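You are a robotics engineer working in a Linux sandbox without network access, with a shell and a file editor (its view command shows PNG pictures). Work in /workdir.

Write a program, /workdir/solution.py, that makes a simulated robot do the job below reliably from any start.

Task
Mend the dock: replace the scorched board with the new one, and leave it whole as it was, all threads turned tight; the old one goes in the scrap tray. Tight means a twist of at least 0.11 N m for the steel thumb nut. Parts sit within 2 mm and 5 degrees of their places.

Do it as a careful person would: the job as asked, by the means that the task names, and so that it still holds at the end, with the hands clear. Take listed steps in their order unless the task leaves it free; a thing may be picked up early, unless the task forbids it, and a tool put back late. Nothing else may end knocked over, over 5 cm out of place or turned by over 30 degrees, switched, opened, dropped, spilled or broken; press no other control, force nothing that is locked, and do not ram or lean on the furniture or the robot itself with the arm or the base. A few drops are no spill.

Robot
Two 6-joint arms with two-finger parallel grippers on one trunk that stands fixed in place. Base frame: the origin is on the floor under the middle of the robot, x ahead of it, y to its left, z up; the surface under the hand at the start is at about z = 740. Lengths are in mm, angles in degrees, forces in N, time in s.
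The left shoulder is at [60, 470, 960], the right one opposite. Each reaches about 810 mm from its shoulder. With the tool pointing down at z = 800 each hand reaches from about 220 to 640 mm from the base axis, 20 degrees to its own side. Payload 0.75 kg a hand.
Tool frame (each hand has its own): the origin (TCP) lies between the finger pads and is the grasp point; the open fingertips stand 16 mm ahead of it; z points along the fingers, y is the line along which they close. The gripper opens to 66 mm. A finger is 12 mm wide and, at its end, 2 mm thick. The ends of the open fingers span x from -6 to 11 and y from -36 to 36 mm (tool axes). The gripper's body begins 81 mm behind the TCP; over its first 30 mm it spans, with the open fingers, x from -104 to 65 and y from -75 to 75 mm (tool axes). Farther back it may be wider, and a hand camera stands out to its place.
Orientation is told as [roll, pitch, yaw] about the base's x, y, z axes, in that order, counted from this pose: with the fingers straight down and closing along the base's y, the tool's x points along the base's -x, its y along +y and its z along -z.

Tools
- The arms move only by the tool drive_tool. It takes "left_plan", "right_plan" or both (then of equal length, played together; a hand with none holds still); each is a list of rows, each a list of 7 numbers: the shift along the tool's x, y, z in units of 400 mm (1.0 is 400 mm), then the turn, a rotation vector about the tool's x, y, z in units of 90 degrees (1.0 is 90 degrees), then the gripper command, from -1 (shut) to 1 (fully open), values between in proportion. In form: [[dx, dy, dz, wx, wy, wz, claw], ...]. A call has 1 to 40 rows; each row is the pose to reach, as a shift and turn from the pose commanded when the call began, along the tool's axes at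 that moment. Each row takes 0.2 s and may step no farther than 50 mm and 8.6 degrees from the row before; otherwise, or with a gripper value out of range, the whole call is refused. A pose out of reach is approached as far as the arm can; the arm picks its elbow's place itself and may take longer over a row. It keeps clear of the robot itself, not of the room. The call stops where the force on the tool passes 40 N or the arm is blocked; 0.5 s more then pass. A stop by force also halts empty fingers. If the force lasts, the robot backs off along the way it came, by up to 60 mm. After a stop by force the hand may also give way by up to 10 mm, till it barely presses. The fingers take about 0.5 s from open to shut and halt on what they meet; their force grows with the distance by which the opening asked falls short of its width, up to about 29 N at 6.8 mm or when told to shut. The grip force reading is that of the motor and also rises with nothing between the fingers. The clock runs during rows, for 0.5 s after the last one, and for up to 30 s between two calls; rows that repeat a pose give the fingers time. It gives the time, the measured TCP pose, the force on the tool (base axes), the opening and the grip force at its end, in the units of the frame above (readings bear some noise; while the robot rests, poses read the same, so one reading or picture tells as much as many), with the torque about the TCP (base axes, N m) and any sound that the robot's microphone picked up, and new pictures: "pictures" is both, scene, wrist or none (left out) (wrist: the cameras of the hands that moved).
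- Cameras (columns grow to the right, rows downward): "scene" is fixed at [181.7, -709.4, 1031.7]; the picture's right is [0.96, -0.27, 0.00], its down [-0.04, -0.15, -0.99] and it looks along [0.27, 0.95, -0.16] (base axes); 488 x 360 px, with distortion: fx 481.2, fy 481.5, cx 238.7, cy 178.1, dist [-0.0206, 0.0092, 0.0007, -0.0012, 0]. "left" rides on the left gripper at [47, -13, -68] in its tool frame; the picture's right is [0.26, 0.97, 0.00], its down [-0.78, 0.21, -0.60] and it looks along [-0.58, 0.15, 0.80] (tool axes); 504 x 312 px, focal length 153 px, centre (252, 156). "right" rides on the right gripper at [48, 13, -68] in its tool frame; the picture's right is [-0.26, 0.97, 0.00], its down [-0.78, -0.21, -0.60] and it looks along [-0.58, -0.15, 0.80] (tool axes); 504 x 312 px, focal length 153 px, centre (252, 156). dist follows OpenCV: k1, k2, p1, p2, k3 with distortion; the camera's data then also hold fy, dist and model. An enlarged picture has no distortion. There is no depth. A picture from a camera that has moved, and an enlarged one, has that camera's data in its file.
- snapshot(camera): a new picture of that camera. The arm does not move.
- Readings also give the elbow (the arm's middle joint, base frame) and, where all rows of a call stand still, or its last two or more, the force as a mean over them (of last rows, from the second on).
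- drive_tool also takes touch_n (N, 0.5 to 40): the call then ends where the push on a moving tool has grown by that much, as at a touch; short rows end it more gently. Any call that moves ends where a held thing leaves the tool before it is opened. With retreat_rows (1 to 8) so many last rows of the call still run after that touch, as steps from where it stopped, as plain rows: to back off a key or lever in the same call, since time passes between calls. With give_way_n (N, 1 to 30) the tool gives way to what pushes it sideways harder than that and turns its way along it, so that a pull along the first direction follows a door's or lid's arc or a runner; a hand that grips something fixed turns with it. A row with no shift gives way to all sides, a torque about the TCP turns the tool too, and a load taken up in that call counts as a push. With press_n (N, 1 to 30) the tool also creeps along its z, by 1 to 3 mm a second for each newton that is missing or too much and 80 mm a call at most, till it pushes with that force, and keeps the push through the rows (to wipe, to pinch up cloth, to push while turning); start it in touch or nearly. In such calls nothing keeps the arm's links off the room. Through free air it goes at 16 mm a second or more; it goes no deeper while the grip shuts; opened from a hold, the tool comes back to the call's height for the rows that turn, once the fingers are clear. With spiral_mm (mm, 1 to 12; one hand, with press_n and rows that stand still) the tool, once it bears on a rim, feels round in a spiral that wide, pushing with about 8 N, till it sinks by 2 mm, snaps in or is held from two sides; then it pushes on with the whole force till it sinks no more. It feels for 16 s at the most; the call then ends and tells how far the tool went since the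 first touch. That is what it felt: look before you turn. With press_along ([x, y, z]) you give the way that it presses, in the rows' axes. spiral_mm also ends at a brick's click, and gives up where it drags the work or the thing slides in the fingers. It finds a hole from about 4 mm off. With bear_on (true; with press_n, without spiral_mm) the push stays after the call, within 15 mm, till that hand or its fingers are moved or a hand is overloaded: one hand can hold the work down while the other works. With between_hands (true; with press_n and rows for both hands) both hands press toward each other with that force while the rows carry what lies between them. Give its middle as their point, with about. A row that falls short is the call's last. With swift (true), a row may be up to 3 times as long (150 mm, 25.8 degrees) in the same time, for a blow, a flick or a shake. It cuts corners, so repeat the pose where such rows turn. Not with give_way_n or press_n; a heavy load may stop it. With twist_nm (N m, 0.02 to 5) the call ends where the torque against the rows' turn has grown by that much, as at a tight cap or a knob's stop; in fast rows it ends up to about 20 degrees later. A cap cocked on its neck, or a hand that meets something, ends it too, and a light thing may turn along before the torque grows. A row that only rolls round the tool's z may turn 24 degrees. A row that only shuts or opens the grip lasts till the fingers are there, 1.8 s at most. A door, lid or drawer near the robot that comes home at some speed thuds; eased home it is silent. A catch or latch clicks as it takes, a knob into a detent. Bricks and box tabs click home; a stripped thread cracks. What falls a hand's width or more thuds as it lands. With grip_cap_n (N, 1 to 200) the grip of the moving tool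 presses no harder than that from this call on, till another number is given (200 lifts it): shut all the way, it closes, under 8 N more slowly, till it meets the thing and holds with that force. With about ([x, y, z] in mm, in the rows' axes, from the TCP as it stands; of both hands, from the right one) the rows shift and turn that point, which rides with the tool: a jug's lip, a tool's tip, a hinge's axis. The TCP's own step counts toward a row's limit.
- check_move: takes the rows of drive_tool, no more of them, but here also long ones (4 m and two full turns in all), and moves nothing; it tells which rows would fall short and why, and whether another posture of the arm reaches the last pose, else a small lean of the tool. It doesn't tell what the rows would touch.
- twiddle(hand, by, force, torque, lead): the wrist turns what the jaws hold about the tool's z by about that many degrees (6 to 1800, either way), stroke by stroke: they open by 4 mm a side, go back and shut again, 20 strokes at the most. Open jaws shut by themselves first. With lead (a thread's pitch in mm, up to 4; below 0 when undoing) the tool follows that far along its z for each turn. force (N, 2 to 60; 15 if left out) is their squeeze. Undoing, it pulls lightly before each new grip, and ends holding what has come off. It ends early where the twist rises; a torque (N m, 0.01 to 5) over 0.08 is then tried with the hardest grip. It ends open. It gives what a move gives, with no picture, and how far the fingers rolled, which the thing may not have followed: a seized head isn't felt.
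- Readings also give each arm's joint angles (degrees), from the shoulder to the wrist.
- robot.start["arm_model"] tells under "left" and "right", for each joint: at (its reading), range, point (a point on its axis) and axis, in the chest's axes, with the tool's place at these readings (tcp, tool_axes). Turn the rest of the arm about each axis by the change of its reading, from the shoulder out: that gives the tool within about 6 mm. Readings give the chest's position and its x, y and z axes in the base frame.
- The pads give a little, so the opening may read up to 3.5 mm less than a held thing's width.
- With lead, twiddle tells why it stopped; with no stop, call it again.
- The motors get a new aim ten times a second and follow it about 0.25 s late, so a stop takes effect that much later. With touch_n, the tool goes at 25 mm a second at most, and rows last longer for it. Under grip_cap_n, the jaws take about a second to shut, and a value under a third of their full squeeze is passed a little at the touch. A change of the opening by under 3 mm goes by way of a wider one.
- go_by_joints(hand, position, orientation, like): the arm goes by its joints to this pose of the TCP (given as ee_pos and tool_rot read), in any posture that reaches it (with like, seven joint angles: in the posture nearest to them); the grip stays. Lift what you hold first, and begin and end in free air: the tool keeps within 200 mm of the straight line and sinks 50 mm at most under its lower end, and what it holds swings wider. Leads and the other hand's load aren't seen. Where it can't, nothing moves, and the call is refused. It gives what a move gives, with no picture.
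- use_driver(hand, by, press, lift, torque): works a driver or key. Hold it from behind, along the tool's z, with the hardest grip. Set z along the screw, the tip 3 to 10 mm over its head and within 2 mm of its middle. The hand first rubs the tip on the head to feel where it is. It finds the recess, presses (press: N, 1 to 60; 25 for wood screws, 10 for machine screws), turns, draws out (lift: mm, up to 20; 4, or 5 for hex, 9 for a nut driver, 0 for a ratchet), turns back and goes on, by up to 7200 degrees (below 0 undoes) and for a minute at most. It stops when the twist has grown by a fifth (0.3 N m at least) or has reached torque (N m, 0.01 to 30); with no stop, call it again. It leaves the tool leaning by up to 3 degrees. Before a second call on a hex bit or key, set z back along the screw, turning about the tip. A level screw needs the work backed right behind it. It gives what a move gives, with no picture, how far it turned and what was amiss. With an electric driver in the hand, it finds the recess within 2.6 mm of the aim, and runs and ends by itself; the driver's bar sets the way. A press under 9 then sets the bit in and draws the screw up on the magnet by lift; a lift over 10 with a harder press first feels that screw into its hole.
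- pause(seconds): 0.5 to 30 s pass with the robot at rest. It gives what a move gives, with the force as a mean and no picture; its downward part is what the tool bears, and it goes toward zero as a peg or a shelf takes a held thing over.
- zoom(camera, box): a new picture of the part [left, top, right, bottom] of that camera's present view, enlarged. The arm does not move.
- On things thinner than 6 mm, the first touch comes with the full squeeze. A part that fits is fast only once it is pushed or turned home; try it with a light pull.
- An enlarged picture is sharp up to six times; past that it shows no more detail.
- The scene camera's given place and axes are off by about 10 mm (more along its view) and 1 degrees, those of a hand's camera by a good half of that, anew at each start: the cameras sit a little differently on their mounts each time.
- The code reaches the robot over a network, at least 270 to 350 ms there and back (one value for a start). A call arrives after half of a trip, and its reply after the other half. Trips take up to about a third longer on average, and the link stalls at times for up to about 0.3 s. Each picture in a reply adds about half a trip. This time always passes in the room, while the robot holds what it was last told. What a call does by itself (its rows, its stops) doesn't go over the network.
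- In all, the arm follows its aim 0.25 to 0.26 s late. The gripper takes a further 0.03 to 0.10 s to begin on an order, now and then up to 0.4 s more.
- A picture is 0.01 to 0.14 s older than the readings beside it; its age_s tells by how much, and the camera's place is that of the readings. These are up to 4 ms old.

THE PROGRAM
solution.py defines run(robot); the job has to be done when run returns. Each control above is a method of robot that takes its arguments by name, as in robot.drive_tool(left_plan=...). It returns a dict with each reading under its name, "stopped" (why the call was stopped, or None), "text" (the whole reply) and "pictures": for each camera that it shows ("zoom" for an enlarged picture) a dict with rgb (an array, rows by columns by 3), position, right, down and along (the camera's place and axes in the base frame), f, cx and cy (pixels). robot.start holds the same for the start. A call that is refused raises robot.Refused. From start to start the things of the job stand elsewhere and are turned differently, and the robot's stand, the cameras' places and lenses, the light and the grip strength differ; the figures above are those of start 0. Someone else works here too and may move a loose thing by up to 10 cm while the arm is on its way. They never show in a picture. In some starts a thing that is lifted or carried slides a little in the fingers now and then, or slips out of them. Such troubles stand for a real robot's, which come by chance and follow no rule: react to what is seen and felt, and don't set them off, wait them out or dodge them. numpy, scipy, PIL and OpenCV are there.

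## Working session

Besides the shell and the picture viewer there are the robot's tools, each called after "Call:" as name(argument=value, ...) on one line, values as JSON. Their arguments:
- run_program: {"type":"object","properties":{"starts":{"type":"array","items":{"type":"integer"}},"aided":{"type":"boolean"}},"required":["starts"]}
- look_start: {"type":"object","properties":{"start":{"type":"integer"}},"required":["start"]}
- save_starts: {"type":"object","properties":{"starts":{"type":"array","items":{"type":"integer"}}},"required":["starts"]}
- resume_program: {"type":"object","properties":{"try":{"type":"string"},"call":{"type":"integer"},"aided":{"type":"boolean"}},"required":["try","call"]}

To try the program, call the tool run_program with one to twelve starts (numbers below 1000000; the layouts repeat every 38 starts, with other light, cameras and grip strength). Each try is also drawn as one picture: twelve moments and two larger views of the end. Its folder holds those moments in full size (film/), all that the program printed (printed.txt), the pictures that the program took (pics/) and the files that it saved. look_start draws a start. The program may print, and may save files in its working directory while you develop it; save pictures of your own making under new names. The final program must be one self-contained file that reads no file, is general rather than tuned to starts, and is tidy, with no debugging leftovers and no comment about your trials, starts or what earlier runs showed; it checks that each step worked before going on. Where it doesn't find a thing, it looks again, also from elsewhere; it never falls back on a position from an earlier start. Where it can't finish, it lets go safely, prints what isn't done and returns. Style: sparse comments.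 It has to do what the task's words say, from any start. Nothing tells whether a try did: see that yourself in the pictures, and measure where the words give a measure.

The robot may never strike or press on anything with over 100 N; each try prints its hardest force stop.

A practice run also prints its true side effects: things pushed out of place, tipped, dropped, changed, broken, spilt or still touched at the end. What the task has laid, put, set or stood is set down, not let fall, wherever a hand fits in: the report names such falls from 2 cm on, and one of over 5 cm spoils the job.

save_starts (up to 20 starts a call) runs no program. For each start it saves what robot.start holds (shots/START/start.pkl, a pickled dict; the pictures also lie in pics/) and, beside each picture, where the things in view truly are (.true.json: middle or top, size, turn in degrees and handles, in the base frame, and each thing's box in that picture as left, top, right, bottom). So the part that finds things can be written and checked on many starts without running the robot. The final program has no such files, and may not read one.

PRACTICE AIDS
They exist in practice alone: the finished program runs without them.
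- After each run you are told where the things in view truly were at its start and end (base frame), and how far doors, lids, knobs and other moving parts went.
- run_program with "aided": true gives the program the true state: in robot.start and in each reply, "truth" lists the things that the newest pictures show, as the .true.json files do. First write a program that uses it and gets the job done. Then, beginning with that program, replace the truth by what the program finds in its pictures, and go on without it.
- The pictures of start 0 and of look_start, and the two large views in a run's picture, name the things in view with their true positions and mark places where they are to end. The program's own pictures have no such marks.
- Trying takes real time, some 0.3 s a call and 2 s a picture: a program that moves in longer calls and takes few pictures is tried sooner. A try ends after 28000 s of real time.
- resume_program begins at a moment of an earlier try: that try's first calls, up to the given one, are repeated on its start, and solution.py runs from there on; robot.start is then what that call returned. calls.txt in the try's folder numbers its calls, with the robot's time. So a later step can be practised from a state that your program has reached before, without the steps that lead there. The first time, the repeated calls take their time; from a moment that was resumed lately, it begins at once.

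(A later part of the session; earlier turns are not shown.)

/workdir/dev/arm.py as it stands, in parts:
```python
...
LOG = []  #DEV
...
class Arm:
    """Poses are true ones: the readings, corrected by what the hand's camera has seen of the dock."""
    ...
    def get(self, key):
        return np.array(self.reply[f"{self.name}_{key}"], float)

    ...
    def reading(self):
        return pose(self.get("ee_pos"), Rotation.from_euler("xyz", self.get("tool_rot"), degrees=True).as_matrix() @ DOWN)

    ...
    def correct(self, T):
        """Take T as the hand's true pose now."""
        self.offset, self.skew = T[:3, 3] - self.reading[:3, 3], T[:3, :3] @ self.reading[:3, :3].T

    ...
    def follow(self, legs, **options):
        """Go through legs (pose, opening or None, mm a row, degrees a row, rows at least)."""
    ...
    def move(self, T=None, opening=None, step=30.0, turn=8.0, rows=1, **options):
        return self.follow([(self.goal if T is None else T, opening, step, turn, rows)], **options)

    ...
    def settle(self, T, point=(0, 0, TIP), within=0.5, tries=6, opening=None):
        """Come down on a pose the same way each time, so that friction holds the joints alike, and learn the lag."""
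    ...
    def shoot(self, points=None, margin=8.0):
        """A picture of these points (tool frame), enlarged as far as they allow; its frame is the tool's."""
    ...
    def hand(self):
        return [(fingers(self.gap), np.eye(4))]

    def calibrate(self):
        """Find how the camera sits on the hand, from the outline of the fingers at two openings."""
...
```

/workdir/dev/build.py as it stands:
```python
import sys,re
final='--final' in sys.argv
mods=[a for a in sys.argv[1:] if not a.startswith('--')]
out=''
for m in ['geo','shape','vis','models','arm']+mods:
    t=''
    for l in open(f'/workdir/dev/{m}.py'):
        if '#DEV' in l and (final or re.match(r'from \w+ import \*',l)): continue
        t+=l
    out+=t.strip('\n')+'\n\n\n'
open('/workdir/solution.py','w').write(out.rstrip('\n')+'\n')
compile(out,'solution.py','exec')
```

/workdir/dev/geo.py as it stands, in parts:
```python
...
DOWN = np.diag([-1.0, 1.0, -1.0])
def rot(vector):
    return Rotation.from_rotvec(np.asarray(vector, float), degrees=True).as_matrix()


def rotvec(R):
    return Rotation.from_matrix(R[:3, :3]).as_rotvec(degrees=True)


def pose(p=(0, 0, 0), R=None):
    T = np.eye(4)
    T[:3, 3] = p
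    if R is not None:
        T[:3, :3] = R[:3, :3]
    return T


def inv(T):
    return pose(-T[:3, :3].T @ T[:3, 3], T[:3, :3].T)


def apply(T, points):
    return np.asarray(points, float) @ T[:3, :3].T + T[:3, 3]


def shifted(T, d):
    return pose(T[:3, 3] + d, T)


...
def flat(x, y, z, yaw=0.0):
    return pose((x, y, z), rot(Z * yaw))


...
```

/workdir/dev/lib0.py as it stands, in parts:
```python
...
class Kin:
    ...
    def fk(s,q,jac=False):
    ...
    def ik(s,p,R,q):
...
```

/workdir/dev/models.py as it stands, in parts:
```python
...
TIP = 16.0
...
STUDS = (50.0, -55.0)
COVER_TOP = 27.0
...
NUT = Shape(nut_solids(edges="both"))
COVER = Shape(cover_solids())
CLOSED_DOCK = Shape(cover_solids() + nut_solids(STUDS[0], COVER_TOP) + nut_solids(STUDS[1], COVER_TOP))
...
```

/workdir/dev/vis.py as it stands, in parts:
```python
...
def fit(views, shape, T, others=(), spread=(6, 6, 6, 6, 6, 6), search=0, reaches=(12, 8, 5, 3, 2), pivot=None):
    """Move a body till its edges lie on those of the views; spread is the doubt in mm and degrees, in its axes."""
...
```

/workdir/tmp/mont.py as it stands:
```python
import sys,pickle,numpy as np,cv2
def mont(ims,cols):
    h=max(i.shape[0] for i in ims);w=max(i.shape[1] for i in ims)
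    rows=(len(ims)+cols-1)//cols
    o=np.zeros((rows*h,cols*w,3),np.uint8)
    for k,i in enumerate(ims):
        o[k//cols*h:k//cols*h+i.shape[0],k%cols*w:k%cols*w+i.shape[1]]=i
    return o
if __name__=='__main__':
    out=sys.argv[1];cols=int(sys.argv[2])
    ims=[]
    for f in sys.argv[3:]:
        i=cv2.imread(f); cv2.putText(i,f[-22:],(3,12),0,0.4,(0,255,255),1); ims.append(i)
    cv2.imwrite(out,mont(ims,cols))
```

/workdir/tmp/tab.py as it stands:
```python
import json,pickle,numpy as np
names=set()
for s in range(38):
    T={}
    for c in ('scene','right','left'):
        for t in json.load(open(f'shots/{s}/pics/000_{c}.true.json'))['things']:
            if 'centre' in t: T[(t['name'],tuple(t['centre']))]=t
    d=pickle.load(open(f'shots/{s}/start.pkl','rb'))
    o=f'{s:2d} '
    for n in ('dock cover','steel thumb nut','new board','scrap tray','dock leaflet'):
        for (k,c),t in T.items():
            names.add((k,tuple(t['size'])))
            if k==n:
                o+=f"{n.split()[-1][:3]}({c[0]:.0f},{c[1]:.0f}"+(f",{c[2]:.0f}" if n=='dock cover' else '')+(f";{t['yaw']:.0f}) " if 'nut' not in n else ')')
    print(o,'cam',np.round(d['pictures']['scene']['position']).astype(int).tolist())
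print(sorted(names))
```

```bash
cd /workdir; cat dev/arm.py dev/e1.py dev/dbg.py
```

```text
from models import *  #DEV
# ---------------------------------------------------------------- one arm and its camera

LOG = []  #DEV


class Failure(Exception):
    """A step did not work."""


class Arm:
    """Poses are true ones: the readings, corrected by what the hand's camera has seen of the dock."""

    def __init__(self, robot, name):
        self.robot, self.name, self.reply = robot, name, robot.start
        self.side = 1 if name == "left" else -1
        self.shoulder = np.add(robot.start["arm_model"][name]["point"][1], robot.start["chest position"])
        self.offset, self.skew = np.zeros(3), np.eye(3)
        self.command, self.lag = self.reading, np.zeros(6)
        self.goal, self.opening = self.reading, 66.0
        picture = robot.start["pictures"][name]
        self.mount = inv(self.reading) @ camera_pose(picture)
        self.lens = View(picture, self.mount)
        self.tint = None

    def get(self, key):
        return np.array(self.reply[f"{self.name}_{key}"], float)

    @property
    def reading(self):
        return pose(self.get("ee_pos"), Rotation.from_euler("xyz", self.get("tool_rot"), degrees=True).as_matrix() @ DOWN)

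    @property
    def T(self):
        T = self.reading
        return pose(T[:3, 3] + self.offset, self.skew @ T[:3, :3])

    @property
    def gap(self):
        return float(self.get("finger_gap"))

    def correct(self, T):
        """Take T as the hand's true pose now."""
        self.offset, self.skew = T[:3, 3] - self.reading[:3, 3], T[:3, :3] @ self.reading[:3, :3].T

    def aim(self, T):
        return pose(T[:3, 3] - self.offset + self.lag[:3], rot(self.lag[3:]) @ self.skew.T @ T[:3, :3])

    def row(self, aim, opening):
        d = inv(self.command) @ aim
        return [float(v) for v in (*d[:3, 3] / 400, *rotvec(d) / 90, np.clip(opening / 33 - 1, -1, 1))]

    def call(self, control, **arguments):
        self.reply = getattr(self.robot, control)(**arguments)
        LOG.append((control, self.name, {k: v for k, v in arguments.items() if "plan" not in k}, {k: v for k, v in self.reply.items() if k != "pictures"}, self.T, self.goal))  #DEV
        extra = [l for l in self.reply["text"].split("\n") if not l.startswith(("left_", "right_", "chest", "time"))]  #DEV
        print(f"  [{len(LOG)}] {self.reply['time']} {self.name[0]} {control[:7]} at", self.T[:3, 3].round(1), "err", (self.T - self.goal)[:3, 3].round(1), rotvec(self.T @ inv(self.goal)).round(1), "F", self.get("contact_force"), "Tz", self.get("wrist_torque")[2], "gap", self.gap, self.get("grip_force"), *[e for e in extra if "joints allow" not in e])  #DEV
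        return self.reply

    def resync(self):
        self.goal, self.lag = self.T, np.zeros(6)
        self.command = self.reading

    def follow(self, legs, **options):
        """Go through legs (pose, opening or None, mm a row, degrees a row, rows at least)."""
        path, here = [], self.command
        for T, opening, step, turn, least in legs:
            self.goal = T
            self.opening = self.opening if opening is None else opening
            aim = self.aim(T)
            d, w = aim[:3, 3] - here[:3, 3], rotvec(aim @ inv(here))
            n = int(max(least, np.ceil(norm(d) / step), np.ceil(norm(w) / turn)))
            path += [(pose(here[:3, 3] + d * k / n, rot(w * k / n) @ here[:3, :3]), self.opening) for k in range(1, n + 1)]
            here = aim
        for k in range(0, len(path), 40):
            part = path[k:k + 40]
            self.call("drive_tool", **{f"{self.name}_plan": [self.row(*p) for p in part]}, **options)
            self.command = part[-1][0]
            if self.reply["stopped"] or "out of reach" in self.reply["text"]:
                self.resync()
                return False
        return True

    def move(self, T=None, opening=None, step=30.0, turn=8.0, rows=1, **options):
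        return self.follow([(self.goal if T is None else T, opening, step, turn, rows)], **options)

    def error(self, point):
        return np.r_[apply(self.goal, point) - apply(self.T, point), rotvec(self.goal @ inv(self.T))]

    def settle(self, T, point=(0, 0, TIP), within=0.5, tries=6, opening=None):
        """Come down on a pose the same way each time, so that friction holds the joints alike, and learn the lag."""
        aside = np.cross(Z, unit((T[:3, 3] - self.shoulder) * (1, 1, 0)))
        for k in range(tries):
            self.follow([(shifted(T, 18 * Z + 6 * aside), opening, 25, 8, 2), (shifted(T, 12 * Z), None, 5, 8, 1),
                         (T, None, 3, 8, 1)])
            miss = self.error(point)
            if norm(miss[:2]) < within and abs(miss[2]) < 1 + 2 * within and norm(miss[3:]) < 0.6 + within:
                return True
            if k < tries - 1:
                self.lag += self.error((0, 0, 0)) * (1.0 if norm(miss[:3]) > 1.5 else 0.7)
        return False

    def shoot(self, points=None, margin=8.0):
        """A picture of these points (tool frame), enlarged as far as they allow; its frame is the tool's."""
        self.lens.cam = self.mount
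        size = self.lens.size.astype(float)
        low, high = np.zeros(2), size
        if points is not None:
            pixels = self.lens.project(points)
            low, high = np.clip(pixels.min(0) - margin, 0, size), np.clip(pixels.max(0) + margin, 0, size)
        half = size / 2 * np.clip(((high - low) / size).max(), 1 / 6, 1)
        middle = np.clip((low + high) / 2, half, size - half)
        reply = self.robot.zoom(camera=self.name, box=[float(v) for v in (*(middle - half), *(middle + half))])
        picture = reply["pictures"]["zoom"]
        LOG.append(("zoom", self.name, picture, dict(mount=self.mount, gap=self.gap, tint=self.tint, truth=reply.get("truth"), reading=self.reading), self.T, self.goal))  #DEV
        return View(picture, self.mount, self.tint)

    def hand(self):
        return [(fingers(self.gap), np.eye(4))]

    def calibrate(self):
        """Find how the camera sits on the hand, from the outline of the fingers at two openings."""
        views, shapes = [], []
        for opening in (34, 62):
            self.move(opening=opening, rows=4)
            views.append(self.shoot([(4, -38, 30), (4, 38, 30), (-5, 0, -15)], 14))
            shapes.append(fingers(self.gap))
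        best = Fit(np.eye(4))
        for start in np.vstack([np.zeros(3), 6 * np.eye(3), -6 * np.eye(3)]):
            found = fit(views, shapes, pose(start), spread=(6, 6, 6, 0.5, 0.5, 0.5), search=45,
                        reaches=(24, 18, 12, 8, 5, 3, 2, 2), pivot=self.mount[:3, 3])
            best = max(best, found, key=lambda f: f.score)
            if best.score > 0.85:
                break
        print("mount", best.score, best.T[:3, 3], rotvec(best.T))  #DEV
        if best.score > 0.7:
            self.mount = inv(best.T) @ self.mount
        return best.score > 0.7

from arm import *  #DEV
import pickle
np.set_printoptions(precision=2,suppress=True,linewidth=200)
def run(robot):
    try: job(robot)
    finally: pickle.dump(LOG,open('log.pkl','wb'))
def job(robot):
    T={t['name']:t for t in robot.start['truth'] if 'centre' in t}
    D=flat(*T['dock cover']['centre'][:2],752,-90)
    a,b=Arm(robot,'left'),Arm(robot,'right')
    b.move(pose((280,-400,980),DOWN))
    a.move(pose((D[0,3]-30,D[1,3]-120,830),rot(-50*Z)@DOWN))
    a.calibrate()
    def look(shape=CLOSED_DOCK,search=60,oth=[]):
        G=inv(a.T)@D
        v=a.shoot(apply(G,shape.points),search/4+3)
        F=fit([v],shape,G,a.hand()+[(s,inv(a.T)@t) for s,t in oth],spread=(20,20,20,6,6,6),search=search,reaches=(24,20,14,8,5,3,2))
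        print('look',F.score,F.count,(a.T@F.T-D)[:3,3],rotvec(a.T@F.T@inv(D)))
        a.correct(D@inv(F.T))
    a.settle(pose(D[:3,3]+(0,0,110),DOWN),tries=1); look()
    R=rot(-40*Z)@DOWN
    N=D@pose((STUDS[1],0,COVER_TOP))
    G=pose(N[:3,3],R)@pose((-0.5,0,-TIP-1.5))
    a.settle(shifted(G,30*Z),tries=1,opening=34); look(search=20)
    a.settle(shifted(G,14*Z)); look(search=10)
    def nut():
        g=inv(a.T)@N
        v=a.shoot(apply(g,NUT.points),10)
        F=fit([v],NUT,g,a.hand()+[(COVER,inv(a.T)@D)],spread=(1,1,5,.1,.1,.1),reaches=(20,14,8,5,3,2))
        print('nut',F.score,F.count,(a.T@F.T-N)[:3,3], F.T[:3,3],[t for t in LOG[-1][3]['truth'] or [] if 'nut' in t['name']])
    nut()
    a.move(G,step=3); nut()
    a.move(opening=0,rows=4); nut()
    for k in range(3):
        a.call('twiddle',hand='left',by=-360,lead=-0.8); a.resync()
        look(COVER,10); nut()
    for k in range(3):
        a.call('twiddle',hand='left',by=-1800,lead=-0.8); a.resync()
        look(COVER,10); nut()
        if a.gap<16: break
    a.move(shifted(a.T,25*Z),step=3); N=N@pose(30*Z); nut(); look(COVER,10)
from vis import *
import sys,pickle,glob
sys.path.insert(0,'/workdir/tmp')
from mont import mont
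np.set_printoptions(precision=2,suppress=True,linewidth=200)
def draw(view,fits=(),bodies=(),sc=1,text=''):
    im=cv2.resize(np.clip(view.rgb,0,255).astype(np.uint8)[:,:,::-1],None,fx=sc,fy=sc,interpolation=cv2.INTER_CUBIC)
    def dot(p,c):
        p=(p+0.5)*sc-0.5
        if sc>1: cv2.circle(im,(int(p[0]*16),int(p[1]*16)),12,c,-1,cv2.LINE_AA,4)
        elif 0<=p[0]<im.shape[1]-1 and 0<=p[1]<im.shape[0]-1: im[int(p[1]+.5),int(p[0]+.5)]=c
    for i,(s,T) in enumerate(bodies):
        for p in Edges(view,s,T,[b for j,b in enumerate(bodies) if j!=i],3).pixel: dot(p,(255,0,255))
    for f in fits:
        for e,tg,q in f.matches:
            if e.view is not view: continue
            px=view.project(apply(f.T,e.points));r=((px-tg)*e.normal).sum(1)
            for p,a,b in zip(px,r,q): dot(p,(0,255,0) if abs(a)<1.2 and b>.15 else (0,0,255))
    cv2.putText(im,text,(3,12),0,0.42,(0,0,0),3);cv2.putText(im,text,(3,12),0,0.42,(0,255,255),1)
    return im
def bundle(build,par,obs,free=None,reach=3,prior=1.0):
    """obs: list of (list of (view,kwargs,others)), T; one GN step on par, poses marginalised"""
    keys=list(free or par); H=np.eye(len(keys))*prior; g=np.zeros(len(keys)); cache={}
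    def shapes(kw):
        k=tuple(kw.items())
        if k not in cache: cache[k]=[build(**par,**kw)]+[build(**{**par,n:par[n]+1e-3},**kw) for n in keys]
        return cache[k]
    allr=[];sc=[]
    for o in obs:
        T=o['T']
        for it in range(2):
            Js=[];rs=[];ws=[]
            for v,kw,oth in o['views']:
                S=shapes(kw);e=Edges(v,S[0],T,oth,3)
                if not len(e.pixel): continue
                off,q=e.search(reach);tg=e.pixel+e.normal*off[:,None]
                res=lambda s,T:((v.project(apply(T,s.at(e.edge,e.t)))-tg)*e.normal).sum(1)
                r=res(S[0],T)
                Js.append(np.stack([(res(S[0],T@pose(d[:3]*.01,rot(d[3:]*.01)))-r)/.01 for d in np.eye(6)]+[(res(s,T)-r)/1e-3 for s in S[1:]],1))
                rs.append(r);ws.append(q*np.clip(1-(r/(reach*1.0))**2,0,1)**2)
            J=np.vstack(Js);r=np.concatenate(rs);w=np.concatenate(ws)
            A=J.T@(J*w[:,None]);b=J.T@(w*r)
            pr=np.array(o.get('prior',[1e-3]*6));aw=inv(o.get('T0',T))@T
            A[:6,:6]+=np.diag(pr);b[:6]+=pr*np.r_[aw[:3,3],rotvec(aw)]
            Ai=np.linalg.inv(A[:6,:6]);d=-Ai@b[:6]
            if it==0: T=T@pose(d[:3],rot(d[3:]))
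        o['tmp']=(T,Ai,A[:6,6:],b[:6])
        H+=A[6:,6:]-A[6:,:6]@Ai@A[:6,6:];g+=b[6:]-A[6:,:6]@Ai@b[:6]
        allr.append(np.sqrt((w*r*r).sum()/w.sum()));sc.append(((abs(r)<1.2)&(w>.1)).mean());o['score']=sc[-1]
    dp=-np.linalg.solve(H,g)
    for o in obs:
        T,Ai,B,b=o['tmp'];d=-Ai@(b+B@dp);o['T']=T@pose(d[:3],rot(d[3:]))
    par=dict(par)
    for k,x in zip(keys,dp): par[k]=round(float(par[k]+x),3)
    print('rms %.3f score %.3f'%(np.mean(allr),np.mean(sc)))
    return par
```

View /workdir/start0/pics/000_scene.png

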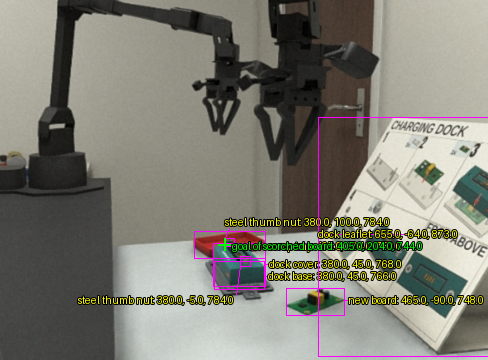

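View /workdir/start0/pics/000_left.png

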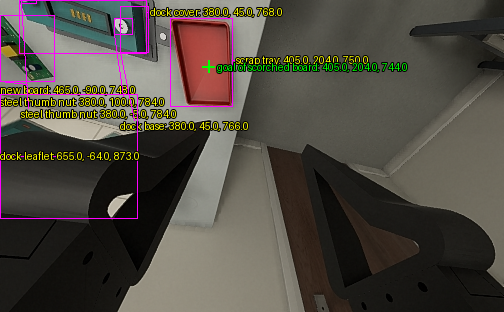

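```bash
cd /workdir; cat dev/lib0.py; ls tmp | head -80; cat runs/009_start3/printed.txt | cut -c1-260; python3 tmp/tab.py
```

```text
import numpy as np, cv2, pickle
from scipy.spatial.transform import Rotation as Rot
R0 = np.diag([-1.0, 1.0, -1.0])
def rpy(r): return Rot.from_euler('xyz', r, degrees=True).as_matrix() @ R0
def to_rpy(R): return Rot.from_matrix(R @ R0).as_euler('xyz', degrees=True)
class Arm:
    def __init__(s, robot, name):
        s.r, s.n = robot, name
        s.last = robot.start
        s.cp = np.array(s.last[name+'_ee_pos']); s.cR = rpy(s.last[name+'_tool_rot']); s.claw = 1.0
    @property
    def p(s): return np.array(s.last[s.n+'_ee_pos'])
    @property
    def R(s): return rpy(s.last[s.n+'_tool_rot'])
    def show(s, tag=''):
        l = s.last; n = s.n
        print(tag, 't', l['time'], 'cmd', s.cp.round(1), to_rpy(s.cR).round(1), 'pos', l[n+'_ee_pos'], l[n+'_tool_rot'], 'F', l[n+'_contact_force'], 'T', l[n+'_wrist_torque'], 'gap', l[n+'_finger_gap'], l[n+'_grip_force'], 'q', l[n+'_joint angles'], l['stopped'])
    def go(s, p=None, R=None, gap=None, step=40, astep=8, hold=0, **kw):
        p = s.cp if p is None else np.array(p, float); R = s.cR if R is None else R
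        if gap is not None: s.claw = float(np.clip(gap/33-1, -1, 1))
        d = s.cR.T @ (p - s.cp); w = Rot.from_matrix(s.cR.T @ R).as_rotvec(degrees=True)
        n = int(max(1, np.ceil(np.linalg.norm(d)/step), np.ceil(np.linalg.norm(w)/astep)))
        n = min(n, 40-hold)
        rows = [[*(d*k/n/400), *(w*k/n/90), s.claw] for k in range(1, n+1)]
        rows += [rows[-1]]*hold
        s.last = s.r.drive_tool(**{s.n+'_plan': [[float(v) for v in r] for r in rows]}, **kw)
        s.cp, s.cR = p, R
        s.show('go')
        return s.last
class Kin:
    def __init__(s, start, name):
        m = start['arm_model'][name]; k=[0,1,3,4,5,6]
        s.at = np.array(m['at'])[k]; s.pt = (np.array(m['point'])+start['chest position'])[k]; s.ax=np.array(m['axis'])[k]
        s.ax/=np.linalg.norm(s.ax,axis=1)[:,None]
        s.tcp=np.array(m['tcp'])+start['chest position']; s.R=Rot.from_matrix(np.array(m['tool_axes']).T).as_matrix()
    def fk(s,q,jac=False):
        R=np.eye(3);t=np.zeros(3);A=[];P=[]
        Rs=Rot.from_rotvec(s.ax*np.radians(q-s.at)[:,None]).as_matrix()
        for i in range(6):
            A.append(R@s.ax[i]);P.append(R@s.pt[i]+t)
            t=t+R@(s.pt[i]-Rs[i]@s.pt[i]);R=R@Rs[i]
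        p=R@s.tcp+t
        if not jac: return p,R@s.R
        A=np.array(A);P=np.array(P)
        return p,R@s.R,np.vstack([np.cross(A,p-P).T*np.pi/180,A.T])
    def ik(s,p,R,q):
        q=np.array(q,float)
        for i in range(30):
            a,B,J=s.fk(q,True)
            e=np.r_[p-a,Rot.from_matrix(R@B.T).as_rotvec(degrees=True)]
            if np.abs(e).max()<1e-4:break
            q+=np.clip(np.linalg.solve(J,e),-10,10)
        return q
a.png
b.png
click.py
fits1.pkl
fits2.pkl
mont.py
mounts.pkl
plot.py
tab.py
  [1] 3.6 r drive_t at [ 280.9 -400.6  979.5] err [ 0.9 -0.6 -0.5] [0.8 0.  0. ] F [3.3 0.1 1.4] Tz 0.01 gap 66.0 0.0
  [2] 7.1 l drive_t at [350.6  27.9 833.5] err [0.6 2.9 3.5] [ 0.4 -0.   0.2] F [-3.4  5.5  0.6] Tz 0.0 gap 66.0 0.0
  [3] 8.9 l drive_t at [351.2  27.1 833.3] err [1.2 2.1 3.3] [ 0.3 -0.1  0.1] F [-2.8  3.4  1.8] Tz 0.02 gap 33.9 0.0
  [5] 11.3 l drive_t at [351.2  27.  833.3] err [1.2 2.  3.3] [ 0.3 -0.1  0.1] F [-2.9  3.1  1.4] Tz 0.04 gap 62.1 0.0
mount 1.0 [ 2.61 -4.47 -3.52] [-0.1   0.94  0.48]
  [7] 15.3 l drive_t at [382.1 144.4 863.6] err [ 2.1 -0.6  1.6] [ 0.3 -0.2  0.1] F [ 1.5 -0.9  1.5] Tz 0.06 gap 62.1 0.0
look 0.9606512890094979 708 [ 2.48 -0.56 -0.81] [ 0.95 -1.03 -2.06]
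  [9] 19.2 l drive_t at [382.6 198.4 831.4] err [ 2.2 -1.2  4.9] [-0.2 -0.2 -0. ] F [0.1 0.1 1.7] Tz -0.01 gap 33.9 0.0
look 0.7096774193548387 330 [-0.65  0.11 -0.12] [ 0.05  0.07 -0.38]
  [11] 22.3 l drive_t at [383.5 199.1 815.2] err [ 3.1 -0.6  4.7] [-0.3 -0.3 -0.1] F [0.6 0.  1.9] Tz 0.04 gap 33.9 0.0
  [12] 24.7 l drive_t at [380.6 200.1 808.7] err [ 0.2  0.4 -1.8] [0.1 0.  0.3] F [ 0.9 -0.1  2.1] Tz 0.01 gap 33.9 0.1
  [13] 27.2 l drive_t at [380.  198.8 811.4] err [-0.4 -0.9  0.9] [-0.1 -0.1 -0.3] F [-0.5  0.1  2.1] Tz 0.0 gap 33.9 0.1
  [14] 29.6 l drive_t at [379.8 199.4 810.6] err [-0.6 -0.3  0.1] [-0.  -0.  -0.2] F [-0.6  1.1  1.9] Tz 0.0 gap 33.9 0.0
  [15] 32.1 l drive_t at [379.7 199.9 810.2] err [-0.7  0.2 -0.3] [0.2 0.3 0. ] F [0.4 0.2 1.6] Tz 0.01 gap 33.9 0.2
  [16] 34.5 l drive_t at [380.3 201.2 810.3] err [-0.1  1.5 -0.2] [0.3 0.3 0. ] F [-1.1  1.4  1.6] Tz 0.02 gap 33.9 0.1
look 0.7422434367541766 311 [-0.11  0.09  0.36] [ 0.15  0.16 -0.06]
nut 0.6678445229681979 189 [ 0.21 -0.11 -0.05] [-1.03 -1.07 30.8 ] [{'name': 'steel thumb nut', 'centre': [380.0, 200.0, 784.0], 'size': [15.0, 15.0, 11.0], 'yaw': -90.0, 'tilt': 0, 'foot_top_z': [779.0, 790.0]}, {'name': 'steel thumb nut', 'centre': [380.0, 9
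  [19] 37.5 l drive_t at [381.3 200.2 797.4] err [0.9 0.5 0.9] [-0.   0.1  0.1] F [0.6 0.3 2.2] Tz 0.0 gap 33.9 0.0
nut 0.7193675889328063 182 [ 0.16 -0.28 -0.97] [ 0.56 -1.06 19.34] [{'name': 'steel thumb nut', 'centre': [380.0, 200.0, 784.0], 'size': [15.0, 15.0, 11.0], 'yaw': -90.0, 'tilt': 0, 'foot_top_z': [779.0, 790.0]}, {'name': 'steel thumb nut', 'centre': [380.0, 9
  [21] 39.9 l drive_t at [380.6 199.3 797. ] err [ 0.2 -0.4  0.5] [-0.1  0.   0.2] F [-0.1  1.2  7. ] Tz 0.05 gap 13.5 33.3
nut 0.8476190476190476 178 [ 0.28 -0.32 -1.11] [ 0.52  0.13 19.07] [{'name': 'steel thumb nut', 'centre': [380.0, 200.0, 784.0], 'size': [15.0, 15.0, 11.0], 'yaw': -90.0, 'tilt': 0, 'foot_top_z': [779.0, 790.0]}, {'name': 'steel thumb nut', 'centre': [380.0, 9
  [23] 109.8 l twiddle at [380.2 202.  801.2] err [-0.2  2.3  4.7] [  0.2  -0.7 149.3] F [-1.2  0.8 -0.3] Tz 0.02 gap 66.0 0.1 fingers rolled: -337.0 strokes: 4
look 0.6084905660377359 258 [ 0.84 -1.55  0.76] [-0.94 -1.29 -0.04]
nut 0.5512820512820513 172 [-0.12  0.29  0.11] [ 2.85  1.04 22.19] [{'name': 'steel thumb nut', 'centre': [380.0, 200.0, 785.0], 'size': [15.0, 15.0, 11.0], 'yaw': -138.0, 'tilt': 0, 'foot_top_z': [780.0, 791.0]}, {'name': 'steel thumb nut', 'centre': [380.0, 
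  [26] 145.0 l twiddle at [379.3 199.6 802.6] err [-0.9 -2.4  1.4] [ 1.1  1.4 -1. ] F [ 1.2 -0.6  0.6] Tz 0.02 gap 22.2 0.0 fingers rolled: -360.0 strokes: 3
look 0.6129032258064516 247 [-0.68  0.75  0.03] [ 0.28 -0.    0.07]
nut 0.5737704918032787 175 [-0.07  0.38  0.77] [-0.54 -0.62 22.52] [{'name': 'steel thumb nut', 'centre': [380.0, 200.0, 786.0], 'size': [15.0, 15.0, 11.0], 'yaw': -140.0, 'tilt': 0, 'foot_top_z': [780.0, 791.0]}, {'name': 'steel thumb nut', 'centre': [379.0, 
  [29] 212.2 l twiddle at [380.9 201.6 801.1] err [ 1.5  2.  -1.5] [-0.6  0.  -1.2] F [ 0.2 -1.  -0.2] Tz 0.02 gap 65.7 0.2 fingers rolled: -263.0 strokes: 3
look 0.6048192771084338 251 [ 0.94 -0.94 -0.28] [-0.17  0.12 -0.11]
nut 0.5443037974683544 172 [-0.16  0.29  1.52] [ 2.64  0.2  20.93] [{'name': 'steel thumb nut', 'centre': [381.0, 199.0, 786.0], 'size': [15.0, 15.0, 11.0], 'yaw': 127.0, 'tilt': 0, 'foot_top_z': [781.0, 792.0]}, {'name': 'steel thumb nut', 'centre': [380.0, 9
  [32] 303.6 l twiddle at [381.1 200.4 796.2] err [ 0.2 -1.2 -4.9] [ 0.6  1.2 -2.8] F [0.5 0.3 0.2] Tz 0.04 gap 66.0 0.0 fingers rolled: -226.0 strokes: 4
look 0.6164383561643836 270 [-0.03  0.39 -0.18] [ 0.02 -0.05 -0.03]
nut 0.5479876160990712 177 [-0.1   0.29  2.1 ] [ 0.08  0.62 15.32] [{'name': 'steel thumb nut', 'centre': [381.0, 200.0, 787.0], 'size': [15.0, 15.0, 11.0], 'yaw': -7.0, 'tilt': 0, 'foot_top_z': [781.0, 792.0]}, {'name': 'steel thumb nut', 'centre': [380.0, 95
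  [35] 358.1 l twiddle at [384.2 194.4 796.4] err [ 3.  -6.1  0.2] [ -5.5   2.7 -98.6] F [-0.6 -1.5 -1. ] Tz -0.14 gap 27.3 15.5 fingers rolled: 0.0 strokes: 0 stopped: the grip shut on nothing
look 0.9190207156308852 488 [-1.12  1.5  -0.38] [0.71 1.   1.2 ]
nut 0.5579268292682927 183 [ 0.25 -0.29  2.13] [ 4.22  6.71 15.32] [{'name': 'steel thumb nut', 'centre': [379.0, 200.0, 787.0], 'size': [15.0, 15.0, 11.0], 'yaw': -14.0, 'tilt': 0, 'foot_top_z': [782.0, 793.0]}, {'name': 'steel thumb nut', 'centre': [380.0, 9
  [38] 361.5 l twiddle at [385.8 193.6 796.1] err [ 1.7 -0.8 -0.3] [-0.7 -1.1 -1.8] F [ 0.2 -2.  -0.5] Tz -0.16 gap 26.4 17.0 fingers rolled: 0.0 strokes: 0 stopped: the jaws are shut, and hold nothing
look 0.9150943396226415 485 [-0.16  0.61 -0.09] [-0.05  0.31 -0.24]
nut 0.5792682926829268 190 [ 0.37 -0.62  2.02] [ 4.28  6.67 15.35] [{'name': 'steel thumb nut', 'centre': [380.0, 200.0, 787.0], 'size': [15.0, 15.0, 11.0], 'yaw': -16.0, 'tilt': 0, 'foot_top_z': [781.0, 792.0]}, {'name': 'steel thumb nut', 'centre': [380.0, 9
  [41] 365.3 l drive_t at [382.  198.7 809.1] err [ -3.5   5.7 -12.1] [1.2 1.5 1.2] F [ 1.5 -2.1 -5.9] Tz 0.04 gap 25.5 30.4
nut 0.11173184357541899 40 [-1.24 -0.16  2.94] [ 3.3   1.55 -2.62] [{'name': 'steel thumb nut', 'centre': [374.0, 205.0, 799.0], 'size': [15.0, 15.0, 11.0], 'yaw': -19.0, 'tilt': 9, 'foot_top_z': [792.0, 806.0]}, {'name': 'steel thumb nut', 'centre': [385.0, 1
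look 0.8348837209302326 359 [ 4.61  7.78 10.14] [ 3.01 -8.36  4.91]
 0 cov(380,45,768;-90) nut(380,100)nut(380,-5)boa(465,-90;-156) tra(405,204;13) lea(655,-64;-95)  cam [182, -709, 1032]
 1 cov(480,95,768;-90) nut(480,150)nut(480,45)boa(372,216;71) tra(596,243;-88)  cam [185, -651, 1105]
 2 cov(430,45,768;-90) nut(430,100)nut(430,-5)boa(284,-54;-167) tra(546,79;-99)  cam [153, -771, 1089]
 3 cov(380,145,768;-90) nut(380,200)nut(380,95)boa(263,157;141) tra(495,259;-103) lea(689,88;-98)  cam [277, 788, 1360]
 4 cov(430,95,768;-90) nut(430,150)nut(430,45)boa(394,-52;132) tra(563,113;-104)  cam [271, -626, 1356]
 5 cov(480,95,768;-90) nut(480,150)nut(480,45)boa(377,-83;175) tra(364,91;27) lea(682,42;-105)  cam [283, 678, 1356]
 6 cov(430,45,768;-90) nut(430,100)nut(430,-5)boa(472,-142;161) tra(563,112;-87)  cam [366, 614, 1347]
 7 cov(380,145,768;-90) nut(380,200)nut(380,95)boa(270,201;179) tra(504,95;-94) lea(725,117;-104)  cam [10, 760, 1351]
 8 cov(480,-55,768;-90) nut(480,0)nut(480,-105)boa(326,-202;126) tra(348,66;-174)  cam [199, 677, 1080]
 9 cov(480,-55,768;-90) nut(480,0)nut(480,-105)boa(320,12;143) tra(609,37;-77)  cam [283, -147, 1729]
10 cov(380,95,768;-90) nut(380,150)nut(380,45)boa(310,-87;-117) tra(513,102;-84)  cam [260, 826, 1060]
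11 cov(430,-55,768;-90) nut(430,0)nut(430,-105)boa(278,-44;141) tra(528,39;-79)  cam [-166, 497, 1228]
12 cov(430,95,768;-90) nut(430,150)nut(430,45)boa(262,31;17) tra(548,214;-82) lea(776,56;-106)  cam [-136, -468, 1225]
13 cov(430,145,768;-90) nut(430,200)nut(430,95)boa(307,154;118) tra(541,277;-68)  cam [-41, 829, 1149]
14 cov(430,95,768;-90) nut(430,150)nut(430,45)boa(277,155;169) tra(537,181;-85)  cam [121, 341, 1701]
15 cov(430,-5,768;-90) nut(430,50)nut(430,-55)boa(540,-2;139) tra(531,131;-84)  cam [137, 591, 1314]
16 cov(380,95,768;-90) nut(380,150)nut(380,45)boa(287,233;-87) tra(501,213;-101) lea(697,39;-97)  cam [22, 715, 1321]
17 cov(430,-5,768;-90) nut(430,50)nut(430,-55)boa(330,-146;-2) tra(307,32;-103) lea(635,-71;-81)  cam [-237, 492, 1164]
18 cov(430,95,768;-90) nut(430,150)nut(430,45)boa(294,60;27) tra(580,149;-106)  cam [-190, -458, 1125]
19 cov(530,95,768;-90) nut(530,150)nut(530,45)boa(470,-49;99) tra(403,148;-130)  cam [249, 791, 1094]
20 cov(430,45,768;-90) nut(430,100)nut(430,-5)boa(280,61;120) tra(561,200;-90)  cam [210, 67, 1717]
21 cov(480,95,768;-90) nut(480,150)nut(480,45)boa(380,70;-63) tra(530,233;-11)  cam [5, 782, 1138]
22 cov(430,-55,768;-90) nut(430,0)nut(430,-105)boa(344,-220;-118) tra(573,86;-81)  cam [162, 702, 1070]
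23 cov(380,95,768;-90) nut(380,150)nut(380,45)boa(334,-82;-73) tra(505,134;-99) lea(705,15;-98)  cam [288, 730, 1338]
24 cov(380,145,768;-90) nut(380,200)nut(380,95)boa(309,288;-7) tra(485,299;-89) lea(694,32;-102)  cam [324, 1008, 1042]
25 cov(430,45,768;-90) nut(430,100)nut(430,-5)boa(279,-122;178) tra(549,170;-88) lea(736,-2;-98)  cam [382, 800, 1164]
26 cov(380,45,768;-90) nut(380,100)nut(380,-5)boa(287,184;105) tra(495,158;-84) lea(677,36;-85)  cam [198, -700, 1051]
27 cov(380,145,768;-90) nut(380,200)nut(380,95)boa(336,-56;-68) tra(397,295;153) lea(670,139;-88)  cam [258, -608, 1033]
28 cov(480,95,768;-90) nut(480,150)nut(480,45)boa(370,-113;-116) tra(588,205;-86)  cam [287, 823, 1064]
29 cov(430,95,768;-90) nut(430,150)nut(430,45)boa(466,-72;69) tra(536,231;-76) lea(727,74;-96)  cam [164, 724, 1214]
30 cov(430,95,768;-90) nut(430,150)nut(430,45)boa(298,9;144) tra(578,234;-76)  cam [169, 916, 1106]
31 cov(480,45,768;-90) nut(480,100)nut(480,-5)boa(359,-12;113) tra(589,198;-85)  cam [-196, -413, 1035]
32 cov(380,95,768;-90) nut(380,150)nut(380,45)boa(338,-74;99) tra(328,252;-158) lea(622,3;-82)  cam [310, -696, 1055]
33 cov(380,145,768;-90) nut(380,200)nut(380,95)boa(282,-4;-21) tra(492,271;-73) lea(691,11;-82)  cam [-3, 806, 1227]
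34 cov(480,45,768;-90) nut(480,100)nut(480,-5)boa(384,-70;88) tra(612,166;-94)  cam [169, -567, 1304]
35 cov(480,45,768;-90) nut(480,100)nut(480,-5)boa(332,-1;29) tra(358,168;-53)  cam [383, -688, 1242]
36 cov(330,95,768;-90) nut(330,150)nut(330,45)boa(316,-125;-168) tra(439,197;-76) lea(657,48;-79)  cam [338, -726, 1040]
37 cov(430,-55,768;-90) nut(430,0)nut(430,-105)boa(494,-192;-104) tra(461,90;23)  cam [419, -708, 1369]
[('dock base', (130.0, 56.0, 43.0)), ('dock cover', (130.0, 56.0, 33.0)), ('dock leaflet', (420.0, 193.0, 265.0)), ('middle frame', (150.0, 128.0, 23.0)), ('new board', (82.0, 42.0, 15.0)), ('scrap tray', (125.0, 85.0, 20.0)), ('steel thumb nut', (15.0, 15.0, 11.0))]
```

```bash
cd /workdir; for r in runs/00[2-8]*; do echo == $r; ls $r; wc -l $r/printed.txt; done; head -c 5000 runs/005_start24/printed.txt
```

```text
== runs/002_start1
pics
== runs/004_start2
calls.txt
film
film.png
pics
printed.txt
solution.py
z.pkl
41 runs/004_start2/printed.txt
== runs/005_start24
calls.txt
film
film.png
pics
printed.txt
solution.py
z.pkl
73 runs/005_start24/printed.txt
== runs/006_start0
L.pkl
calls.txt
film
film.png
pics
printed.txt
solution.py
3 runs/006_start0/printed.txt
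== runs/006_start38
L.pkl
calls.txt
film
film.png
pics
printed.txt
solution.py
3 runs/006_start38/printed.txt
== runs/007_start0
calls.txt
film
film.png
pics
printed.txt
solution.py
z.pkl
0 runs/007_start0/printed.txt
== runs/007_start16
calls.txt
film
film.png
pics
printed.txt
solution.py
z.pkl
0 runs/007_start16/printed.txt
== runs/007_start26
calls.txt
film
film.png
pics
printed.txt
solution.py
z.pkl
0 runs/007_start26/printed.txt
== runs/007_start3
calls.txt
film
film.png
pics
printed.txt
solution.py
z.pkl
0 runs/007_start3/printed.txt
== runs/007_start32
calls.txt
film
film.png
pics
printed.txt
solution.py
z.pkl
0 runs/007_start32/printed.txt
== runs/007_start36
calls.txt
film
film.png
pics
printed.txt
solution.py
z.pkl
0 runs/007_start36/printed.txt
== runs/008_start0
L.pkl
calls.txt
film
film.png
pics
printed.txt
solution.py
0 runs/008_start0/printed.txt
== runs/008_start38
L.pkl
calls.txt
film
film.png
pics
printed.txt
solution.py
0 runs/008_start38/printed.txt
go t 3.3 cmd [420. 145. 870.] [0. 0. 0.] pos [419.8, 146.2, 865.6] [0.5, 0.0, -0.2] F [-5.3, 3.3, 0.1] T [-0.14, -0.06, -0.01] gap 66.0 0.0 q [42.1, 31.9, 0.0, 81.1, -0.3, 67.3, 42.0] None
1.60 times; it has an f, cx and cy of its own ['stopped', 'text', '1.60 times; it has an f, cx and cy of its own', 'pictures']
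go t 5.8 cmd [430. 145. 825.] [0. 0. 0.] pos [430.0, 145.6, 824.9] [0.3, -0.2, 0.1] F [-0.3, 0.1, 2.6] T [0.07, 0.14, 0.06] gap 66.0 0.0 q [41.4, 36.7, 0.0, 81.1, -0.4, 62.3, 41.6] None
1.60 times; it has an f, cx and cy of its own ['stopped', 'text', '1.60 times; it has an f, cx and cy of its own', 'pictures']
go t 9.6 cmd [380.  70. 825.] [  0.   0. -90.] pos [385.2, 80.9, 822.1] [0.3, 0.6, -82.0] F [0.3, 0.3, 0.9] T [0.07, 0.12, 0.04] gap 66.0 0.1 q [50.3, 40.0, 0.0, 75.7, -0.7, 64.8, -31.4] None
1.60 times; it has an f, cx and cy of its own ['stopped', 'text', '1.60 times; it has an f, cx and cy of its own', 'pictures']
go t 11.3 cmd [330. 145. 825.] [   0.    0. -179.] pos [385.3, 80.8, 821.9] [0.3, 0.6, -84.2] F [0.7, -0.2, 0.8] T [-0.07, 0.0, 0.04] gap 66.0 0.1 q [50.3, 40.0, 0.0, 75.7, -0.7, 64.8, -33.6] None
1.60 times; it has an f, cx and cy of its own ['stopped', 'text', '1.60 times; it has an f, cx and cy of its own', 'pictures']
go t 16.7 cmd [420. 110. 825.] [  0.   0. -45.] pos [410.2, 175.0, 814.9] [1.5, -0.3, 49.1] F [5.0, -4.3, -1.6] T [0.1, 0.09, -0.04] gap 66.0 0.0 q [40.3, 32.8, 0.0, 90.6, -0.4, 58.1, 89.5] None
1.60 times; it has an f, cx and cy of its own ['stopped', 'text', '1.60 times; it has an f, cx and cy of its own', 'pictures']
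go t 20.3 cmd [420. 190. 825.] [ 0.  0. 45.] pos [342.4, 172.0, 817.3] [-0.1, -1.3, 128.2] F [3.9, -3.7, -2.7] T [0.06, 0.0, -0.02] gap 66.0 0.1 q [46.7, 25.3, 0.0, 103.7, -0.3, 52.2, 175.0] None
1.60 times; it has an f, cx and cy of its own ['stopped', 'text', '1.60 times; it has an f, cx and cy of its own', 'pictures']
go t 21.9 cmd [380. 220. 825.] [ 0.  0. 90.] pos [341.8, 171.5, 817.4] [0.1, -1.3, 128.9] F [3.5, -4.5, -3.2] T [0.05, 0.04, -0.07] gap 66.0 0.0 q [46.7, 25.3, 0.0, 103.8, 0.1, 52.2, 175.5] None
1.60 times; it has an f, cx and cy of its own ['stopped', 'text', '1.60 times; it has an f, cx and cy of its own', 'pictures']
go t 26.3 cmd [420. 145. 900.] [0. 0. 0.] pos [418.8, 138.0, 898.8] [0.4, 0.3, 39.0] F [-4.6, 4.7, -0.3] T [-0.08, -0.11, -0.01] gap 66.0 0.1 q [42.7, 30.6, 0.0, 76.8, 0.3, 73.1, 81.5] None
go t 28.0 cmd [420. 145. 900.] [0. 0. 0.] pos [419.0, 137.9, 898.9] [0.4, 0.3, 39.0] F [-4.5, 3.3, 0.2] T [-0.08, -0.1, 0.0] gap 66.0 0.0 q [42.7, 30.6, 0.0, 76.7, 0.3, 73.1, 81.5] None
3.00 times; it has an f, cx and cy of its own ['stopped', 'text', '3.00 times; it has an f, cx and cy of its own', 'pictures']
2.99 times; it has an f, cx and cy of its own ['stopped', 'text', '2.99 times; it has an f, cx and cy of its own', 'pictures']
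go t 30.9 cmd [420. 145. 900.] [0. 0. 0.] pos [418.9, 138.0, 899.1] [0.6, 0.3, 39.0] F [-4.9, 4.9, -0.6] T [-0.1, -0.14, -0.01] gap 40.0 0.0 q [42.7, 30.7, 0.0, 76.5, 0.3, 73.4, 81.5] None
3.00 times; it has an f, cx and cy of its own ['stopped', 'text', '3.00 times; it has an f, cx and cy of its own', 'pictures']
go t 33.4 cmd [420. 145. 900.] [0. 0. 0.] pos [419.7, 137.3, 899.3] [0.3, 0.3, 39.0] F [0.3, 0.0, 1.1] T [0.07, 0.09, 0.01] gap 20.0 0.0 q [42.7, 30.7, 0.0, 76.5, 0.3, 73.2, 81.5] None
3.00 times; it has an f, cx and cy of its own ['stopped', 'text', '3.00 times; it has an f, cx and cy of its own', 'pictures']
go t 35.9 cmd [420. 145. 900.] [0. 0. 0.] pos [419.5, 137.6, 899.4] [0.5, 0.3, 39.0] F [-4.8, 3.7, -0.7] T [-0.11, -0.08, 0.02] gap 0.0 25.7 q [42.7, 30.8, 0.0, 76.3, 0.3, 73.4, 81.5] None
3.00 times; it has an f, cx and cy of its own ['stopped', 'text', '3.00 times; it has an f, cx and cy of its own', 'pictures']
2.99 times; it has an f, cx and cy of its own ['stopped', 'text', '2.99 times; it has an f, cx and cy of its own', 'pictures']
go t 40.6 cmd [420. 145. 900.] [  0.   0. -80.] pos [420.3, 136.9, 898.6] [-0.2, 0.5, -40.5] F [-2.8, 2.6, 0.0] T [-0.08, -0.1, 0.03] gap 65.6 0.0 q [42.6, 31.1, 0.0, 76.0, 0.2, 73.5, 2.1] None
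2.99 times; it has an f, cx and cy of its own ['stopped', 'text', '2.99 times; it has an f, cx and cy of its own', 'pictures']
go t 44.9 cmd [380. 145. 850.] [0. 0. 0.] pos [392.6, 113.1, 852.1] [0.0, 0.1, 38.9] F [0.0, 0.4, 2.6] T [0.1, 0.11, 0.01] gap 65.6 0.1 q [47.0, 33.5, 0.0, 81.1, 0.2, 65.4, 85.7] None
pause t 46.8 cmd [380. 145. 850.] [0. 0. 0.] pos [392.4, 113.2, 851.6] [0.1, 0.1, 38.9] F [-0.4, 0.1, 1.2] T [0.08, 0.1, -0.01] gap 65.6 0.2 q [47.0, 33.6, 0.0, 81.2, 0.2, 65.3, 85.7] None
pause t 48.6 cmd [380. 145. 850.] [0. 0. 0.] pos [392.3, 113.1, 851.2] [0.1, 0.1, 38.9] F [-0.5, -0.1, 1.4] T [0.04, 0.04, -0.01] gap 65.6 0.1 q [47.0, 33.6, 0.0, 81.2, 0.2, 65.3, 85.7] None
pause t 50.5 cmd [380. 145. 850.] [0. 0. 0.] pos [392.1, 113.2, 850.8] [0.2, 0.1, 38.9] F [-0.3, 0.2, 2.1] T [0.05, 0.07, 0.01] gap 65.6 0.1 q [47.0, 33.6, 0.0, 81.2, 0.2, 65.wc: runs/002_start1/printed.txt: No such file or directory
```

```bash
cd /workdir; python3 -c "
import pickle
s=pickle.load(open('shots/0/start.pkl','rb'))
print(s.keys()); print(s['arm_model'])
"; head -c 3000 runs/006_start0/printed.txt;  head -c 3000 runs/008_start0/printed.txt
```

```text
dict_keys(['stopped', 'text', 'time', 'left_ee_pos', 'left_tool_rot', 'left_contact_force', 'left_wrist_torque', 'left_finger_gap', 'left_grip_force', 'left_joint angles', 'left_elbow', 'right_ee_pos', 'right_tool_rot', 'right_contact_force', 'right_wrist_torque', 'right_finger_gap', 'right_grip_force', 'right_joint angles', 'right_elbow', 'chest position', 'chest axes', 'pictures', 'arm_model'])
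{'left': {'at': [29.04, 8.48, 0.0, 93.65, -0.05, 78.79, 28.82], 'range': [[-175.0, 175.0], [-104.0, 70.0], [0.0, 0.0], [2.0, 178.0], [-175.0, 175.0], [-105.0, 126.0], [-175.0, 175.0]], 'point': [[60.0, 470.0, -48.0], [60.0, 470.0, 0.0], [60.0, 470.0, 0.0], [150.2, 419.9, 287.9], [321.1, 325.0, 245.9], [406.6, 277.6, 224.9], [405.2, 278.5, 120.2]], 'axis': [[0.0, 0.0, -1.0], [0.4854, 0.8743, 0.0], [0.0, 0.0, 0.0], [0.4854, 0.8743, 0.0], [-0.8548, 0.4746, 0.2102], [0.4856, 0.8742, 0.0008], [0.0137, -0.0086, 0.9999]], 'slides': [False, False, False, False, False, False, False], 'tcp': [403.9, 279.3, 25.2], 'tool_axes': [[-0.9999, 0.0031, 0.013], [0.0032, 1.0, 0.0085], [-0.0129, 0.0086, -0.9999]]}, 'right': {'at': [44.81, 23.5, 0.0, 73.88, 0.03, 83.62, 44.56], 'range': [[-175.0, 175.0], [-104.0, 70.0], [0.0, 0.0], [2.0, 178.0], [-175.0, 175.0], [-105.0, 126.0], [-175.0, 175.0]], 'point': [[60.0, -470.0, -48.0], [60.0, -470.0, 0.0], [60.0, -470.0, 0.0], [183.6, -347.2, 251.4], [324.4, -207.4, 225.7], [394.7, -137.5, 212.8], [393.4, -138.8, 108.1]], 'axis': [[0.0, 0.0, 1.0], [-0.7047, 0.7095, 0.0], [0.0, 0.0, 0.0], [-0.7047, 0.7095, 0.0], [0.7036, 0.6989, -0.1285], [-0.7047, 0.7095, 0.0005], [-0.0127, -0.012, -0.9998]], 'slides': [False, False, False, False, False, False, False], 'tcp': [392.3, -139.9, 13.1], 'tool_axes': [[-0.9999, -0.0034, 0.0119], [-0.0035, 0.9999, -0.0119], [-0.0119, -0.012, -0.9999]]}}
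{'stopped': None, 'text': 'every row is in reach', 'every row is in reach': '', 'pictures': {}}
{'stopped': None, 'text': 'left hand would fall short: row 1 (row 1: joint 2 at its end (1 is at the shoulder); short by 300.0 mm and 0.0 degrees; no clear posture reaches the last pose from here)', 'left hand would fall short': 'row 1 (row 1: joint 2 at its end (1 is at the shoulder); short by 300.0 mm and 0.0 degrees; no clear posture reaches the last pose from here)', 'pictures': {}}
178.52269339561462
```

```bash
cd /workdir/dev; sed -n '/^class Kin/,$p' lib0.py | sed 's/Rot\./Rotation./g' > kin0.py
cat > e2.py <<'EOF'
from arm import *  #DEV
import pickle
np.set_printoptions(precision=2,suppress=True,linewidth=200)
def run(robot):
    try:
        T={t['name']:t for t in robot.start['truth'] if 'centre' in t}
        (job if T['dock cover']['centre'][1]>100 else fric)(robot)
    finally: pickle.dump(LOG,open('log.pkl','wb'))
def fric(robot):
    a,b=Arm(robot,'left'),Arm(robot,'right')
    b.move(pose((280,-400,980),DOWN))
    K=Kin(robot.start,'left')
    G=pose((430,100,840),rot(-45*Z)@DOWN)
    a.settle(G,tries=1,opening=20)
    q0=K.ik(G[:3,3],G[:3,:3],a.get('joint angles')[[0,1,3,4,5,6]])
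    def q(): return K.ik(a.reading[:3,3],a.reading[:3,:3],q0)
    c=q0.copy()
    for j,st,n in ((4,.12,12),(3,.12,12),(0,.1,12),(2,.12,12),(1,.2,12)):
        for s in [1]*n+[-1]*(2*n)+[1]*n:
            c[j]+=s*st
            a.move(pose(*K.fk(c)))
            print('Q',j,c-q0,q()-q0)
def job(robot):
    T={t['name']:t for t in robot.start['truth'] if 'centre' in t}
    D=flat(*T['dock cover']['centre'][:2],752,-90)
    a,b=Arm(robot,'left'),Arm(robot,'right')
    b.move(pose((280,-400,980),DOWN))
    a.move(pose((D[0,3]-30,D[1,3]-120,830),rot(-50*Z)@DOWN))
    a.calibrate()
    def look(shape=CLOSED_DOCK,search=60,oth=[]):
        G=inv(a.T)@D
        v=a.shoot(apply(G,shape.points),search/4+3)
        F=fit([v],shape,G,a.hand()+[(s,inv(a.T)@t) for s,t in oth],spread=(20,20,20,6,6,6),search=search,reaches=(24,20,14,8,5,3,2))
        print('look',F.score,F.count,(a.T@F.T-D)[:3,3],rotvec(a.T@F.T@inv(D)))
        a.correct(D@inv(F.T))
    a.settle(pose(D[:3,3]+(0,0,110),DOWN),tries=1); look()
    R=rot(-40*Z)@DOWN
    N=D@pose((STUDS[1],0,COVER_TOP))
    G=pose(N[:3,3],R)@pose((0,0,-TIP-2.5))
    a.settle(shifted(G,30*Z),tries=1,opening=24); look(search=20)
    a.settle(shifted(G,14*Z),within=.8)
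    def nut():
        g=inv(a.T)@N
        v=a.shoot(apply(g,NUT.points),10)
        F=fit([v],NUT,g,a.hand()+[(COVER,inv(a.T)@D)],spread=(1,1,5,.1,.1,.1),reaches=(20,14,8,5,3,2))
        t=[t for t in LOG[-1][3]['truth'] or [] if 'nut' in t['name']][0]
        print('nut',F.score,F.count,(a.T@F.T-N)[:3,3], F.T[:3,3],t)
        N[2,3]=t['foot_top_z'][0]
        return t
    a.move(G,step=3); nut()
    def roll(by): return a.goal@pose(R=rot(-by*Z))
    def legs(by,op):
        n=int(np.ceil(abs(by)/23.5))
        return [(a.goal,op,30,30,1)]+[(roll(by*k/n),op,30,30,1) for k in range(1,n+1)]
    a.follow(legs(-168-a.get('joint angles')[6],22)); nut()
    for k in range(15):
        a.follow(legs(336,0)); print(a.get('joint angles')); nut()
        a.follow(legs(-336,22)); t=nut()
        if t['tilt']>5: break
        a.goal=shifted(a.goal,0.65*Z)
EOF
python3 build.py kin0 e2
```

```text
(no output)
```

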